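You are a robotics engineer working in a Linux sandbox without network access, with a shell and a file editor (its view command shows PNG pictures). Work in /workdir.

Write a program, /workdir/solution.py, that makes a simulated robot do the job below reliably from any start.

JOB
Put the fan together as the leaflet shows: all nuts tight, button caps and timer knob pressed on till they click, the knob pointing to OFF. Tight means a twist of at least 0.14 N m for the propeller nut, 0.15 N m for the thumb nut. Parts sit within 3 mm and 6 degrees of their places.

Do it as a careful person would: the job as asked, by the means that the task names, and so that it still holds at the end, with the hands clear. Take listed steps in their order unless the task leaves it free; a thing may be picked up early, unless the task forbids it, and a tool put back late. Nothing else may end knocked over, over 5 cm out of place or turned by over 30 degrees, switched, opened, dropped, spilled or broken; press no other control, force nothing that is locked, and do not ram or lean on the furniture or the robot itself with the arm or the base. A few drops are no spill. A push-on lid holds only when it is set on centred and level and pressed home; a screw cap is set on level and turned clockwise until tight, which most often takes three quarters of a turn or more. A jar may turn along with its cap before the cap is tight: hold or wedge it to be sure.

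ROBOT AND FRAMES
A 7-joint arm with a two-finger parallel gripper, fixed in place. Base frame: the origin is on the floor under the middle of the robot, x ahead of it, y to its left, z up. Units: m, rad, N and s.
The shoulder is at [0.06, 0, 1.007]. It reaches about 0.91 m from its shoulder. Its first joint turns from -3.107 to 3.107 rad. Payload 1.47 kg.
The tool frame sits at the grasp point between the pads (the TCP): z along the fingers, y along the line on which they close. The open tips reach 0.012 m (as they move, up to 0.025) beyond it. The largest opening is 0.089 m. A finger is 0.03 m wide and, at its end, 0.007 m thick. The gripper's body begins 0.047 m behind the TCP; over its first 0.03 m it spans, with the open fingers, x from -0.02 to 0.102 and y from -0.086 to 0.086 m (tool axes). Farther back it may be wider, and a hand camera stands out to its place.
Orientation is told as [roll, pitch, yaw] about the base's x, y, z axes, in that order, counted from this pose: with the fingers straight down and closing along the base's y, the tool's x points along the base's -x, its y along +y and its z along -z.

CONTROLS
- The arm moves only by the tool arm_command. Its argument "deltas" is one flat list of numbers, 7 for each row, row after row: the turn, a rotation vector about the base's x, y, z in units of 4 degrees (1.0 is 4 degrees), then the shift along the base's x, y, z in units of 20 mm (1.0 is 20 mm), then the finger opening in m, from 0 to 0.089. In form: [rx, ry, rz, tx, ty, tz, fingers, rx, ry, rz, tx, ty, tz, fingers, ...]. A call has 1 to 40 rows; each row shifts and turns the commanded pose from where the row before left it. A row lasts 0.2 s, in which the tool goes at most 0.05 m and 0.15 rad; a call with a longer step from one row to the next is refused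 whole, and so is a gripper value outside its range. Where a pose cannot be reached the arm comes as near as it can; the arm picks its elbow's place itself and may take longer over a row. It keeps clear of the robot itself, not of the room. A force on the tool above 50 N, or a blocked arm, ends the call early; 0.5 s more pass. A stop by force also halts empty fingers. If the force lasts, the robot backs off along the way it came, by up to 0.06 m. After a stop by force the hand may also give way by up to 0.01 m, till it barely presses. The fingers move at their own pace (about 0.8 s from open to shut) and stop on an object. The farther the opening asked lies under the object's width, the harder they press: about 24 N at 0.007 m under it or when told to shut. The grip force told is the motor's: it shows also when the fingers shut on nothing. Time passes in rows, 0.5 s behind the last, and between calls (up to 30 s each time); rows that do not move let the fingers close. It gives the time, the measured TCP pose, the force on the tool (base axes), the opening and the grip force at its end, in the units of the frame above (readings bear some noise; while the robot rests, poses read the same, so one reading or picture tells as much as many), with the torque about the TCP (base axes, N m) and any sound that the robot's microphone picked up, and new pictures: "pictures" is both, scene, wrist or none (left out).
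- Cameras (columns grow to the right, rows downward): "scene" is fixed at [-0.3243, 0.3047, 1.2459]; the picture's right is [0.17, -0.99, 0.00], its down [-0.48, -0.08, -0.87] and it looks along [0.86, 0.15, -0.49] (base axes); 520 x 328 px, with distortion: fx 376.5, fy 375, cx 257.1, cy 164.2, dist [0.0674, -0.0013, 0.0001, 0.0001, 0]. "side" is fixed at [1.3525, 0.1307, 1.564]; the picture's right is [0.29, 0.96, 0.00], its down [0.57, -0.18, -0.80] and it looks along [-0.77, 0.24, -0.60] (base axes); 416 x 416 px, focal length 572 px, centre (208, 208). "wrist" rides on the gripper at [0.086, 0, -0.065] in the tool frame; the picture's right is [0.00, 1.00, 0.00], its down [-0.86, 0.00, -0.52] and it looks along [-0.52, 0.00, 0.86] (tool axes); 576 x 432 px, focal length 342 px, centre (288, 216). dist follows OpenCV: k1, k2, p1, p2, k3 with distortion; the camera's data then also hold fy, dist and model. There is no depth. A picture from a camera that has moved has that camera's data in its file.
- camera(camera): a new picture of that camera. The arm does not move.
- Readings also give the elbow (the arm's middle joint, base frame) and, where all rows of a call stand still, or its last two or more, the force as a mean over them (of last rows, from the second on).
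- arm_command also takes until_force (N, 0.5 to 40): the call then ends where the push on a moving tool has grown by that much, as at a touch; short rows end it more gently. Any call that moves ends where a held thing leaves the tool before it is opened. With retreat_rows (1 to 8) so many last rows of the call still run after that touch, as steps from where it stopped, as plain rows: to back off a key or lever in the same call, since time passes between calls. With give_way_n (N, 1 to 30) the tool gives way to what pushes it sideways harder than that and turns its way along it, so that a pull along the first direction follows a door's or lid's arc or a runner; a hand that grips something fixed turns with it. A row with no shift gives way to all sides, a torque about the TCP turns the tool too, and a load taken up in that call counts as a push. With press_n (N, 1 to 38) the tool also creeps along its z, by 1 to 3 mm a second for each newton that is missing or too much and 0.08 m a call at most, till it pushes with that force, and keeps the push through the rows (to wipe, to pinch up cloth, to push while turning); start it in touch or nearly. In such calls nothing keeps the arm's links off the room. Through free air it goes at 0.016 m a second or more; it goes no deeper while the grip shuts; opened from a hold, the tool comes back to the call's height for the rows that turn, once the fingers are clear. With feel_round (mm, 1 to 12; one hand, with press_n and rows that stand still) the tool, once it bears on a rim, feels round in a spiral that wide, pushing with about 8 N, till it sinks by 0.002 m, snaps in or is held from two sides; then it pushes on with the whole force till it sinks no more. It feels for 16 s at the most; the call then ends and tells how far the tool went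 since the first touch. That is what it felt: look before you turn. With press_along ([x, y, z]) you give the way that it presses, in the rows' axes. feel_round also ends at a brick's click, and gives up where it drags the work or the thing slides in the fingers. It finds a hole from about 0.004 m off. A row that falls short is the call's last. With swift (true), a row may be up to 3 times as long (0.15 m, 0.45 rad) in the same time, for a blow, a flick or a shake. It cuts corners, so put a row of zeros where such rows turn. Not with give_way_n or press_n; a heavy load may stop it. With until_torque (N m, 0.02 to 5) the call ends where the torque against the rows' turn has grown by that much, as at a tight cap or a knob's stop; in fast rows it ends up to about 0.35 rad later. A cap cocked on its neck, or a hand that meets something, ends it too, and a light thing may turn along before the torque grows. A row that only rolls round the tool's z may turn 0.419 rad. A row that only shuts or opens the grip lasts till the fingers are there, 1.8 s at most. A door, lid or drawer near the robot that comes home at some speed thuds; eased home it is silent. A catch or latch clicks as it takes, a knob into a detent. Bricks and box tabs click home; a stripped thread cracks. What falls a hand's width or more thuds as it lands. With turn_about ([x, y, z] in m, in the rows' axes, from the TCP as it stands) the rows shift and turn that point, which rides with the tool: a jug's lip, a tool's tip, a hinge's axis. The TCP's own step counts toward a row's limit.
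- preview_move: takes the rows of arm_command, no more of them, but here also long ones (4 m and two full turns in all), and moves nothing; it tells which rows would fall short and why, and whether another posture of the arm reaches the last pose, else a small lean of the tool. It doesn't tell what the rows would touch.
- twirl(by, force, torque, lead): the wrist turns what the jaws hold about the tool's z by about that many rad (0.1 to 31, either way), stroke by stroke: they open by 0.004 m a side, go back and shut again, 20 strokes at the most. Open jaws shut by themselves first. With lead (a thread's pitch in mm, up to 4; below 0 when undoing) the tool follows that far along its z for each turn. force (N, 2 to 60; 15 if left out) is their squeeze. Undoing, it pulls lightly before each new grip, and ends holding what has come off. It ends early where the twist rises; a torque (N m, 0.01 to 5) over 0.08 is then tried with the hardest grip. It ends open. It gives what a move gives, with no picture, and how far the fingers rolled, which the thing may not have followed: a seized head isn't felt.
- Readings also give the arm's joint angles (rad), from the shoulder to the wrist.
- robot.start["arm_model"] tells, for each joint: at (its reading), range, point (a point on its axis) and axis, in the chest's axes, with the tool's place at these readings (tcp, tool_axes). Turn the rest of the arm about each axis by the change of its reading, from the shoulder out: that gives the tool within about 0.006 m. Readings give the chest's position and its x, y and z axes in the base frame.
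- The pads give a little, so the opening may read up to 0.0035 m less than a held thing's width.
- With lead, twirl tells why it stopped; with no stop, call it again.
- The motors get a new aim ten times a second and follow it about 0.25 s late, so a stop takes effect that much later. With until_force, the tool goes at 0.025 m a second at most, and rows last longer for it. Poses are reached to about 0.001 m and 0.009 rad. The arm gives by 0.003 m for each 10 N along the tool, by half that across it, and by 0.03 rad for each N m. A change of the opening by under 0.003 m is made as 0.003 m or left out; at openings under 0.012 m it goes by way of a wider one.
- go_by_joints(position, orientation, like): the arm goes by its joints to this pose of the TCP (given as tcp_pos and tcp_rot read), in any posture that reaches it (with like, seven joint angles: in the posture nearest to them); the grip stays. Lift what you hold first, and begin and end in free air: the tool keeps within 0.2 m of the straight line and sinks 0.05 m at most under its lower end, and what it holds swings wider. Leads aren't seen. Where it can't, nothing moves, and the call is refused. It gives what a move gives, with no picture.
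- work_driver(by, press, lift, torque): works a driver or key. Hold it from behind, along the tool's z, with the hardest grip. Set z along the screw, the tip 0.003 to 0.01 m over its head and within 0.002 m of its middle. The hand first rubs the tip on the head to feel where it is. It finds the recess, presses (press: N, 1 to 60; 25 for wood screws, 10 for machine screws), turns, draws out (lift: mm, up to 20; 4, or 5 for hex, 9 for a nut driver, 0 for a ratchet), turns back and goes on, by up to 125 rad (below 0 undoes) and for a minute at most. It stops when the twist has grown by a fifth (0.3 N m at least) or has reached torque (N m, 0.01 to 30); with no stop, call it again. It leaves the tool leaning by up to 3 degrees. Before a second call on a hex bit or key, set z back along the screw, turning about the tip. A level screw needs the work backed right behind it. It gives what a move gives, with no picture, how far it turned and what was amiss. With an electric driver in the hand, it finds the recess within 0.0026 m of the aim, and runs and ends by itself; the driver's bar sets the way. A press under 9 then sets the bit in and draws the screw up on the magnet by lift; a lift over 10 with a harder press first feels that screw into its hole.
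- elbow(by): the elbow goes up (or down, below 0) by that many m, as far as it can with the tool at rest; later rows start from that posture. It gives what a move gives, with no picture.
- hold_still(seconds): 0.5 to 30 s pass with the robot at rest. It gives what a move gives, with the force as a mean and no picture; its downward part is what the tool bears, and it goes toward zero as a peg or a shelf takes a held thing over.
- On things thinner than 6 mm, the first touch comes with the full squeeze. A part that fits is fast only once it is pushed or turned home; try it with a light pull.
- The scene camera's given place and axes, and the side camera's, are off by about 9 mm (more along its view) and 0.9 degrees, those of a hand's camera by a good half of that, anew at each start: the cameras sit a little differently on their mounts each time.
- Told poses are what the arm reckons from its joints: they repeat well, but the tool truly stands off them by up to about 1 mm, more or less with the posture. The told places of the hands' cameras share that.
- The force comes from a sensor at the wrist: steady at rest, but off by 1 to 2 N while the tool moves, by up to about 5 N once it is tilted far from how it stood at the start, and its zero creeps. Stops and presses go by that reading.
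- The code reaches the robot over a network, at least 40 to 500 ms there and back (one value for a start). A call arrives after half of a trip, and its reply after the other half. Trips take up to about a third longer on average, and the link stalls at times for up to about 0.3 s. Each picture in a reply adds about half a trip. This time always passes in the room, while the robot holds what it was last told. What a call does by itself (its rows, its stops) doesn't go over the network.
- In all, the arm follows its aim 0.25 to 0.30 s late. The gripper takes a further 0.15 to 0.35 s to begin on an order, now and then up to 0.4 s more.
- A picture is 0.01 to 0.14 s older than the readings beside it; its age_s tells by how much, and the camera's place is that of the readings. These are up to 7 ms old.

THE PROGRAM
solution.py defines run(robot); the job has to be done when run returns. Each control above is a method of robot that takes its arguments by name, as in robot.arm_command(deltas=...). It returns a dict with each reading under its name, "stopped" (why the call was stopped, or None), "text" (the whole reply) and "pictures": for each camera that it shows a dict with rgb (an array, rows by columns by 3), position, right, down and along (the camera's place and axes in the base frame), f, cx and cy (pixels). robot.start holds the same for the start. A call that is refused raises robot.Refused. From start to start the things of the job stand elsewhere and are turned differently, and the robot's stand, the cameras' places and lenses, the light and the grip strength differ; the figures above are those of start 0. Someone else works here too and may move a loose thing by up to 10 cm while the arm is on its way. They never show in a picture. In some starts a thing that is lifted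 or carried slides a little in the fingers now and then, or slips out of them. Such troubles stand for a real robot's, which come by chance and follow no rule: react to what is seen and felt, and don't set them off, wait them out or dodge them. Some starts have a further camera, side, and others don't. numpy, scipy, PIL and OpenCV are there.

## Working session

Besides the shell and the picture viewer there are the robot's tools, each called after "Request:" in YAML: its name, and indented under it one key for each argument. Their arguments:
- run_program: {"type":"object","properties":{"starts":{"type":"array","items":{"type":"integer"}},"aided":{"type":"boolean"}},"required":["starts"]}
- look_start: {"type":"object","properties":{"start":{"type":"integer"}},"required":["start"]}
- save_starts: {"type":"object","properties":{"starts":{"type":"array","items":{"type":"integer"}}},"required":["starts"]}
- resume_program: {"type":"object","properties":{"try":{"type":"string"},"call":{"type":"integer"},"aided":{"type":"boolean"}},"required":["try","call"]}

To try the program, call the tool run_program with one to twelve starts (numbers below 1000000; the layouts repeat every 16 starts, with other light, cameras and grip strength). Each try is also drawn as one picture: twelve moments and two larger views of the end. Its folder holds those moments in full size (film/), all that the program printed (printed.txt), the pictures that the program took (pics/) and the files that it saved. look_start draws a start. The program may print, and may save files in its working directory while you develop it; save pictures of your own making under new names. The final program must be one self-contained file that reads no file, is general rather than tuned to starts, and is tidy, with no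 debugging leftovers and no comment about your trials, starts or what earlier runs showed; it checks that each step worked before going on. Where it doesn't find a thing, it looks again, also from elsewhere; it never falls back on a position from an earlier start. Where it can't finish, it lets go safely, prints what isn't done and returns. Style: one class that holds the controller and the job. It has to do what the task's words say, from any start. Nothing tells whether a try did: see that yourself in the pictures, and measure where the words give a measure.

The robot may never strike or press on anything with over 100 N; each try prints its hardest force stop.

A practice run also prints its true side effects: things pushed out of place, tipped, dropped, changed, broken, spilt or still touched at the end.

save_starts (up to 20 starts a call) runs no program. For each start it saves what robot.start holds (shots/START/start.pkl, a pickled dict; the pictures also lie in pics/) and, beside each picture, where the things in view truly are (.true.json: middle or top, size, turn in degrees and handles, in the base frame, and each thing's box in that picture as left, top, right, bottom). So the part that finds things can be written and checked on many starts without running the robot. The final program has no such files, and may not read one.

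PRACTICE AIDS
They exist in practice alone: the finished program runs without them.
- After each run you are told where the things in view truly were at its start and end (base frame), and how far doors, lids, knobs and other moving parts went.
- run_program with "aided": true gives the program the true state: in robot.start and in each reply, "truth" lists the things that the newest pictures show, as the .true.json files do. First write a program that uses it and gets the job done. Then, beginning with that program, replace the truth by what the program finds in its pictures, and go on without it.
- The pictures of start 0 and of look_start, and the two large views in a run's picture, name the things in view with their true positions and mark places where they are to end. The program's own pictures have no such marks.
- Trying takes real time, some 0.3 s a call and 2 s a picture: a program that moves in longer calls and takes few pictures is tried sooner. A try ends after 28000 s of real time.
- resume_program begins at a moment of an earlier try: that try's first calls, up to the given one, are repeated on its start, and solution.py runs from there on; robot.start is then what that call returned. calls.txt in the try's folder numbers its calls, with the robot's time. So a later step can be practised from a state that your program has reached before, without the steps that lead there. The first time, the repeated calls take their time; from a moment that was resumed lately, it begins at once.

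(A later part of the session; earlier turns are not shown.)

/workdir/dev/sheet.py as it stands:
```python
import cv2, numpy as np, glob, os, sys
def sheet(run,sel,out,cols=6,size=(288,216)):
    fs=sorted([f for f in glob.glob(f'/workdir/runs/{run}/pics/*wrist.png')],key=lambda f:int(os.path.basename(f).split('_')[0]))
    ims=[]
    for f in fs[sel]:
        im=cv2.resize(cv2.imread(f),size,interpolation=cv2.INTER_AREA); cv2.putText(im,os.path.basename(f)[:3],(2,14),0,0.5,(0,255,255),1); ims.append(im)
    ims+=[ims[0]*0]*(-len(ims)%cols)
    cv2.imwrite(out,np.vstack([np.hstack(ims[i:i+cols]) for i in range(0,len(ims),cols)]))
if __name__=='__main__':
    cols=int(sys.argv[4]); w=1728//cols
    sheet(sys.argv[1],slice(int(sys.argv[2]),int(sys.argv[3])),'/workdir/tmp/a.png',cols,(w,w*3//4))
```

Request:
run_program:
  starts: [410,411,412,413]

```text
start 410: the program ran to its end; ended at 1253 s after 478 calls; force stops 0; side effects: none; picture: runs/075_start410/film.png
truly, at the start (base frame, m): shaft spacer middle [0.161, 0.452, 0.745], turned 89.0 degrees; orange propeller middle [0.637, 0.418, 0.75], turned 80.0 degrees; front grille middle [0.559, 0.605, 0.757], turned -1.0 degrees; propeller nut middle [0.427, 0.39, 0.748], turned -7.0 degrees; thumb nut middle [0.228, 0.421, 0.751], turned -170.0 degrees; thumb nut middle [0.207, 0.37, 0.751], turned 73.0 degrees; thumb nut middle [0.108, 0.551, 0.751], turned -146.0 degrees; thumb nut middle [0.091, 0.419, 0.751], turned -54.0 degrees; red button cap middle [0.275, 0.439, 0.747], turned -145.0 degrees; white button cap middle [0.358, 0.431, 0.747], turned -77.0 degrees; blue button cap middle [0.303, 0.335, 0.747], turned -99.0 degrees; timer knob middle [0.504, 0.475, 0.749],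 turned -70.0 degrees; fan housing middle [0.313, 0.565, 0.781], turned 0.0 degrees; smoke cap middle [0.09, 0.49, 0.754], turned 0.0 degrees; filler cap middle [0.045, 0.41, 0.748], turned 0.0 degrees; glass chimney middle [0.095, 0.63, 0.802], turned 0.0 degrees
truly, at the end (base frame, m): shaft spacer middle [0.285, 0.567, 0.773], turned 87.0 degrees; orange propeller middle [0.282, 0.566, 0.788], turned 111.0 degrees; front grille middle [0.284, 0.567, 0.823], turned -1.0 degrees; propeller nut middle [0.284, 0.567, 0.806], turned -175.0 degrees; thumb nut middle [0.355, 0.495, 0.821], turned -84.0 degrees; thumb nut middle [0.214, 0.639, 0.821], turned -146.0 degrees; thumb nut middle [0.356, 0.637, 0.821], turned -85.0 degrees; thumb nut middle [0.213, 0.497, 0.821], turned 71.0 degrees; red button cap middle [0.4, 0.567, 0.816], turned -173.0 degrees; white button cap middle [0.4, 0.532, 0.816], turned 31.0 degrees; blue button cap middle [0.4, 0.497, 0.816], turned -57.0 degrees; timer knob middle [0.401, 0.617, 0.818], turned 1.0 degrees; fan housing middle [0.312, 0.567, 0.781], turned -1.0 degrees; leaflet middle [0.366, 0.795, 0.873], turned 0.0 degrees; glass chimney middle [0.095, 0.63, 0.802], turned 0.0 degrees; smoke cap middle [0.09, 0.49, 0.754], turned 0.0 degrees
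the white cap does not lie straight in the fingers

start 411: the program ran to its end; ended at 1076 s after 409 calls; force stops 0; side effects: none; picture: runs/075_start411/film.png
truly, at the start (base frame, m): shaft spacer middle [0.193, 0.37, 0.745], turned -50.0 degrees; orange propeller middle [0.672, 0.401, 0.75], turned -86.0 degrees; front grille middle [0.63, 0.611, 0.757], turned 0.0 degrees; propeller nut middle [0.491, 0.386, 0.748], turned 84.0 degrees; thumb nut middle [0.428, 0.423, 0.751], turned 105.0 degrees; thumb nut middle [0.369, 0.401, 0.751], turned -115.0 degrees; thumb nut middle [0.139, 0.332, 0.751], turned 176.0 degrees; thumb nut middle [0.137, 0.558, 0.751], turned 63.0 degrees; red button cap middle [0.531, 0.491, 0.747], turned 150.0 degrees; white button cap middle [0.496, 0.446, 0.747], turned -107.0 degrees; blue button cap middle [0.207, 0.433, 0.747], turned -43.0 degrees; timer knob middle [0.273, 0.438, 0.749], turned -95.0 degrees; fan housing middle [0.363, 0.565, 0.781], turned 0.0 degrees; smoke cap middle [0.14, 0.49, 0.754], turned 0.0 degrees; filler cap middle [0.095, 0.41, 0.748], turned 0.0 degrees; glass chimney middle [0.145, 0.63, 0.802], turned 0.0 degrees
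truly, at the end (base frame, m): shaft spacer middle [0.335, 0.567, 0.773], turned -42.0 degrees; orange propeller middle [0.338, 0.568, 0.788], turned -50.0 degrees; front grille middle [0.336, 0.568, 0.823], turned -1.0 degrees; propeller nut middle [0.335, 0.568, 0.806], turned -107.0 degrees; thumb nut middle [0.407, 0.637, 0.821], turned 137.0 degrees; thumb nut middle [0.263, 0.498, 0.821], turned -25.0 degrees; thumb nut middle [0.265, 0.64, 0.821], turned -87.0 degrees; thumb nut middle [0.405, 0.495, 0.821], turned 121.0 degrees; red button cap middle [0.451, 0.568, 0.816], turned -171.0 degrees; white button cap middle [0.451, 0.533, 0.816], turned -116.0 degrees; blue button cap middle [0.45, 0.498, 0.816], turned -80.0 degrees; timer knob middle [0.452, 0.618, 0.818], turned -1.0 degrees; fan housing middle [0.363, 0.567, 0.781], turned -1.0 degrees; leaflet middle [0.435, 0.794, 0.873], turned 0.0 degrees; glass chimney middle [0.145, 0.63, 0.802], turned 0.0 degrees; smoke cap middle [0.14, 0.49, 0.754], turned 0.0 degrees

start 412: the program ran to its end; ended at 1267 s after 428 calls; force stops 0; side effects: none; picture: runs/075_start412/film.png
truly, at the start (base frame, m): shaft spacer middle [0.106, 0.475, 0.745], turned 165.0 degrees; orange propeller middle [0.57, 0.441, 0.75], turned -88.0 degrees; front grille middle [0.57, 0.619, 0.757], turned -1.0 degrees; propeller nut middle [0.415, 0.47, 0.748], turned -157.0 degrees; thumb nut middle [0.275, 0.427, 0.751], turned 163.0 degrees; thumb nut middle [0.179, 0.469, 0.751], turned 22.0 degrees; thumb nut middle [0.158, 0.39, 0.751], turned -96.0 degrees; thumb nut middle [0.232, 0.477, 0.751], turned 121.0 degrees; red button cap middle [0.292, 0.488, 0.747], turned -107.0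 degrees; white button cap middle [0.2, 0.427, 0.747], turned 179.0 degrees; blue button cap middle [0.082, 0.591, 0.747], turned -59.0 degrees; timer knob middle [0.384, 0.418, 0.749], turned 95.0 degrees; burner collar middle [-0.115, 0.46, 0.753], turned 0.0 degrees; cork seal middle [-0.025, 0.46, 0.744], turned 0.0 degrees; lamp tank middle [-0.056, 0.61, 0.773], turned 0.0 degrees; filler cap middle [0.045, 0.46, 0.748], turned 0.0 degrees
truly, at the end (base frame, m): shaft spacer middle [0.284, 0.616, 0.773], turned 150.0 degrees; orange propeller middle [0.287, 0.616, 0.788], turned -59.0 degrees; front grille middle [0.284, 0.616, 0.823], turned 0.0 degrees; propeller nut middle [0.284, 0.616, 0.806], turned 39.0 degrees; thumb nut middle [0.213, 0.687, 0.821], turned -135.0 degrees; thumb nut middle [0.213, 0.545, 0.821], turned 107.0 degrees; thumb nut middle [0.355, 0.686, 0.821], turned -84.0 degrees; thumb nut middle [0.355, 0.544, 0.821], turned -148.0 degrees; red button cap middle [0.4, 0.617, 0.816], turned -104.0 degrees; white button cap middle [0.4, 0.582, 0.816], turned -171.0 degrees; blue button cap middle [0.4, 0.547, 0.816], turned -135.0 degrees; timer knob middle [0.4, 0.667, 0.818], turned -1.0 degrees; fan housing middle [0.311, 0.616, 0.781], turned 0.0 degrees; leaflet middle [0.385, 0.844, 0.873], turned 0.0 degrees; glass chimney middle [0.095, 0.68, 0.802], turned 0.0 degrees; smoke cap middle [0.09, 0.54, 0.754], turned 0.0 degrees

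start 413: the program ran to its end; ended at 1104 s after 409 calls; force stops 0; side effects: none; picture: runs/075_start413/film.png
truly, at the start (base frame, m): shaft spacer middle [0.299, 0.493, 0.745], turned -118.0 degrees; orange propeller middle [0.535, 0.48, 0.75], turned -91.0 degrees; front grille middle [0.45, 0.663, 0.757], turned 0.0 degrees; propeller nut middle [0.04, 0.603, 0.748], turned 158.0 degrees; thumb nut middle [0.334, 0.443, 0.751], turned -177.0 degrees; thumb nut middle [0.224, 0.444, 0.751], turned 145.0 degrees; thumb nut middle [0.005, 0.433, 0.751], turned -38.0 degrees; thumb nut middle [0.153, 0.423, 0.751], turned -88.0 degrees; red button cap middle [0.075, 0.452, 0.747], turned -99.0 degrees; white button cap middle [0.067, 0.405, 0.747], turned -73.0 degrees; blue button cap middle [0.173, 0.482, 0.747], turned 81.0 degrees; timer knob middle [0.37, 0.392, 0.749], turned 89.0 degrees; fan housing middle [0.213, 0.615, 0.781], turned 0.0 degrees
truly, at the end (base frame, m): shaft spacer middle [0.184, 0.615, 0.773], turned -124.0 degrees; orange propeller middle [0.185, 0.616, 0.788], turned -61.0 degrees; front grille middle [0.183, 0.615, 0.823], turned 0.0 degrees; propeller nut middle [0.183, 0.615, 0.806], turned 56.0 degrees; thumb nut middle [0.112, 0.544, 0.821], turned -47.0 degrees; thumb nut middle [0.254, 0.686, 0.821], turned -177.0 degrees; thumb nut middle [0.254, 0.544, 0.821], turned 40.0 degrees; thumb nut middle [0.112, 0.686, 0.821], turned 26.0 degrees; red button cap middle [0.299, 0.617, 0.816], turned -116.0 degrees; white button cap middle [0.299, 0.582, 0.816], turned -87.0 degrees; blue button cap middle [0.299, 0.547, 0.816], turned 60.0 degrees; timer knob middle [0.299, 0.667, 0.818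], turned -1.0 degrees; fan housing middle [0.211, 0.615, 0.781], turned 0.0 degrees; leaflet middle [0.285, 0.844, 0.873], turned 0.0 degrees; glass chimney middle [-0.005, 0.68, 0.802], turned 0.0 degrees; smoke cap middle [-0.01, 0.54, 0.754], turned 0.0 degrees
```

```bash
cd /workdir && cmp solution.py dev/sol_075.py && cmp solution.py runs/075_start410/solution.py && echo same; grep -n "log(\|open(" solution.py | cut -c1-90; for d in runs/072_start29[2-7] runs/075_*; do echo "$d $(ls $d/pics/*wrist.png | wc -l) $(cat $d/printed.txt | tr '\n' '|' | cut -c1-70)"; done; python dev/sheet.py 075_start410 12 200 10; cp tmp/a.png tmp/m410.png; python dev/sheet.py 072_start286 12 20 8
```

```text
same
562:        light = np.log(np.mean([self.sample(view["image"], self.project(view, strip)) 
798:        self.hover_open(kind, foot, heading, lean)
924:    def hover_open(self, kind, foot, heading, lean):
998:            self.hover_open(kind, thing["pose"], heading, lean)
1195:        offset = self.hover_open(step.kind, foot, heading, lean)
runs/072_start292 70 
runs/072_start293 69 
runs/072_start294 109 stopped in row 8: the held thing left the tool; the commanded pose is 
runs/072_start295 68 
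runs/072_start296 72 
runs/072_start297 69 
runs/075_start410 90 the white cap does not lie straight in the fingers|
runs/075_start411 74 
runs/075_start412 73 
runs/075_start413 73 
```

View /workdir/tmp/m410.png

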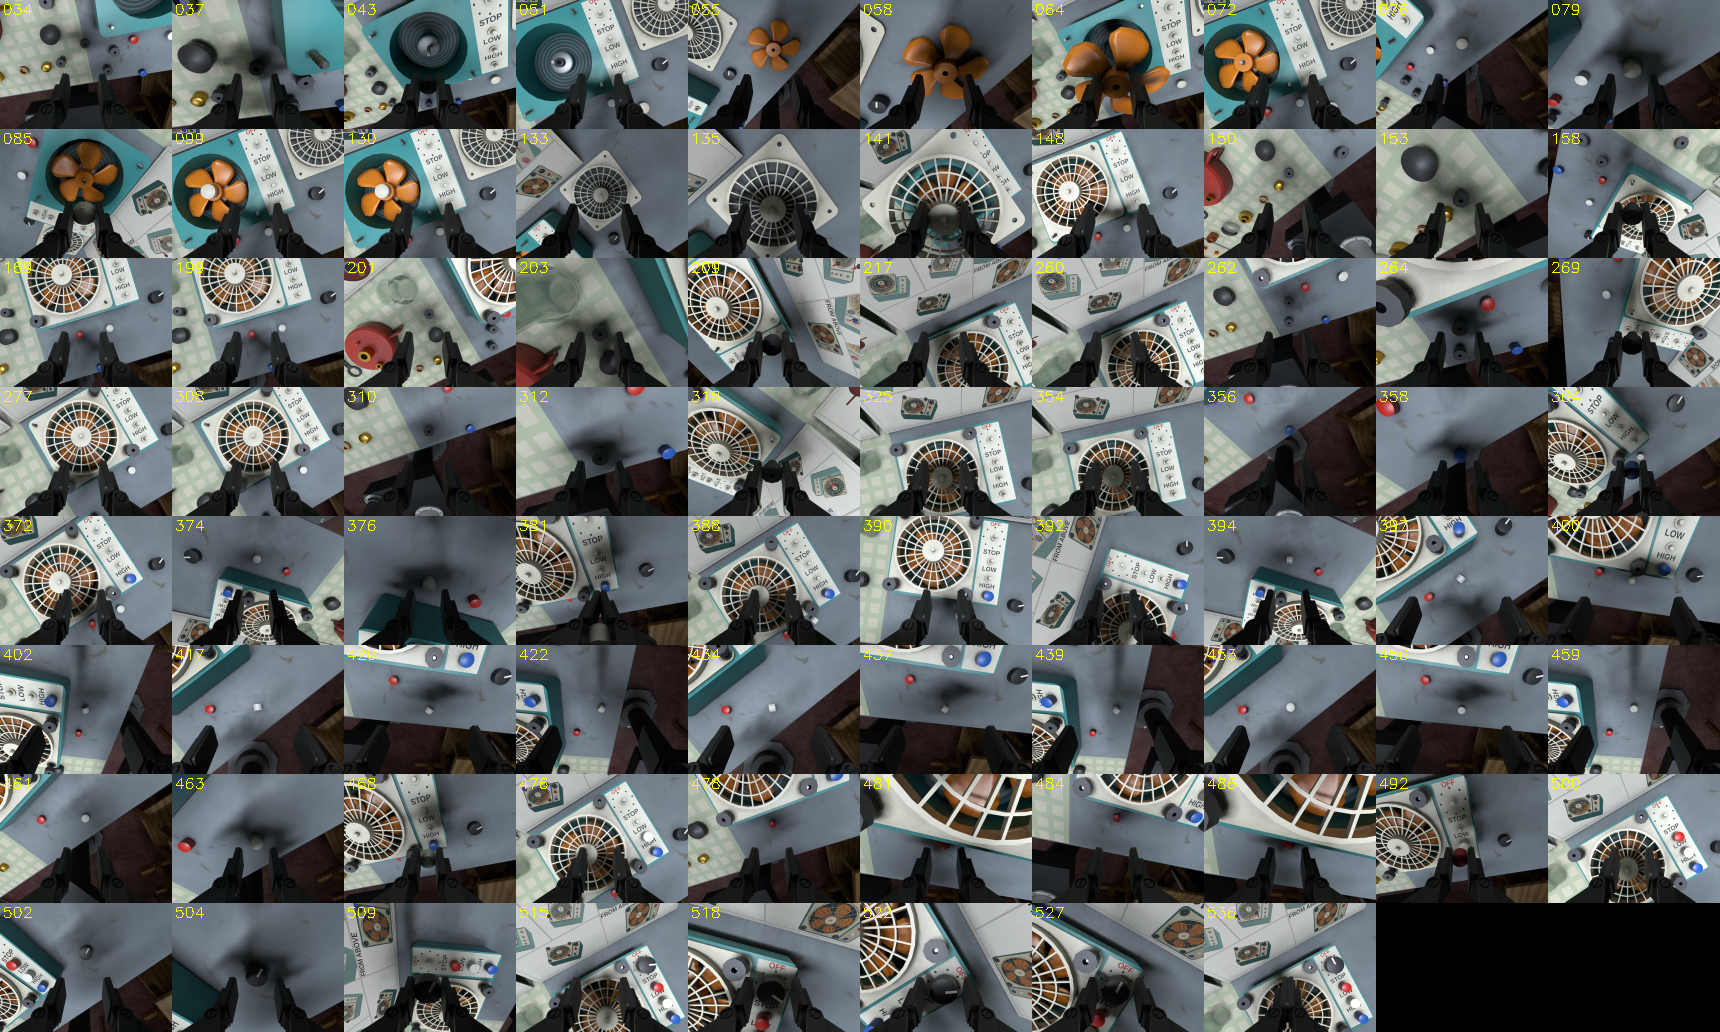

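View /workdir/tmp/a.png

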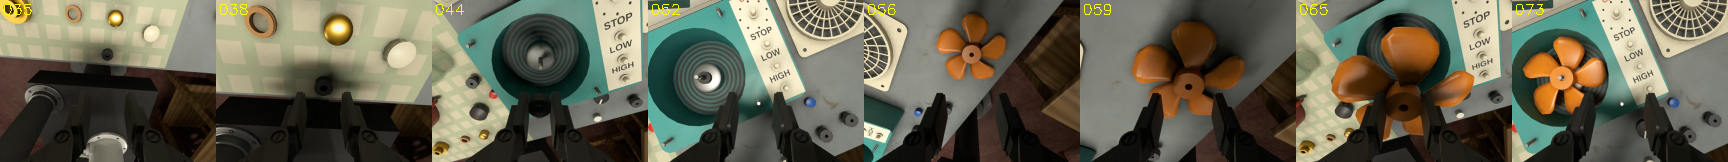

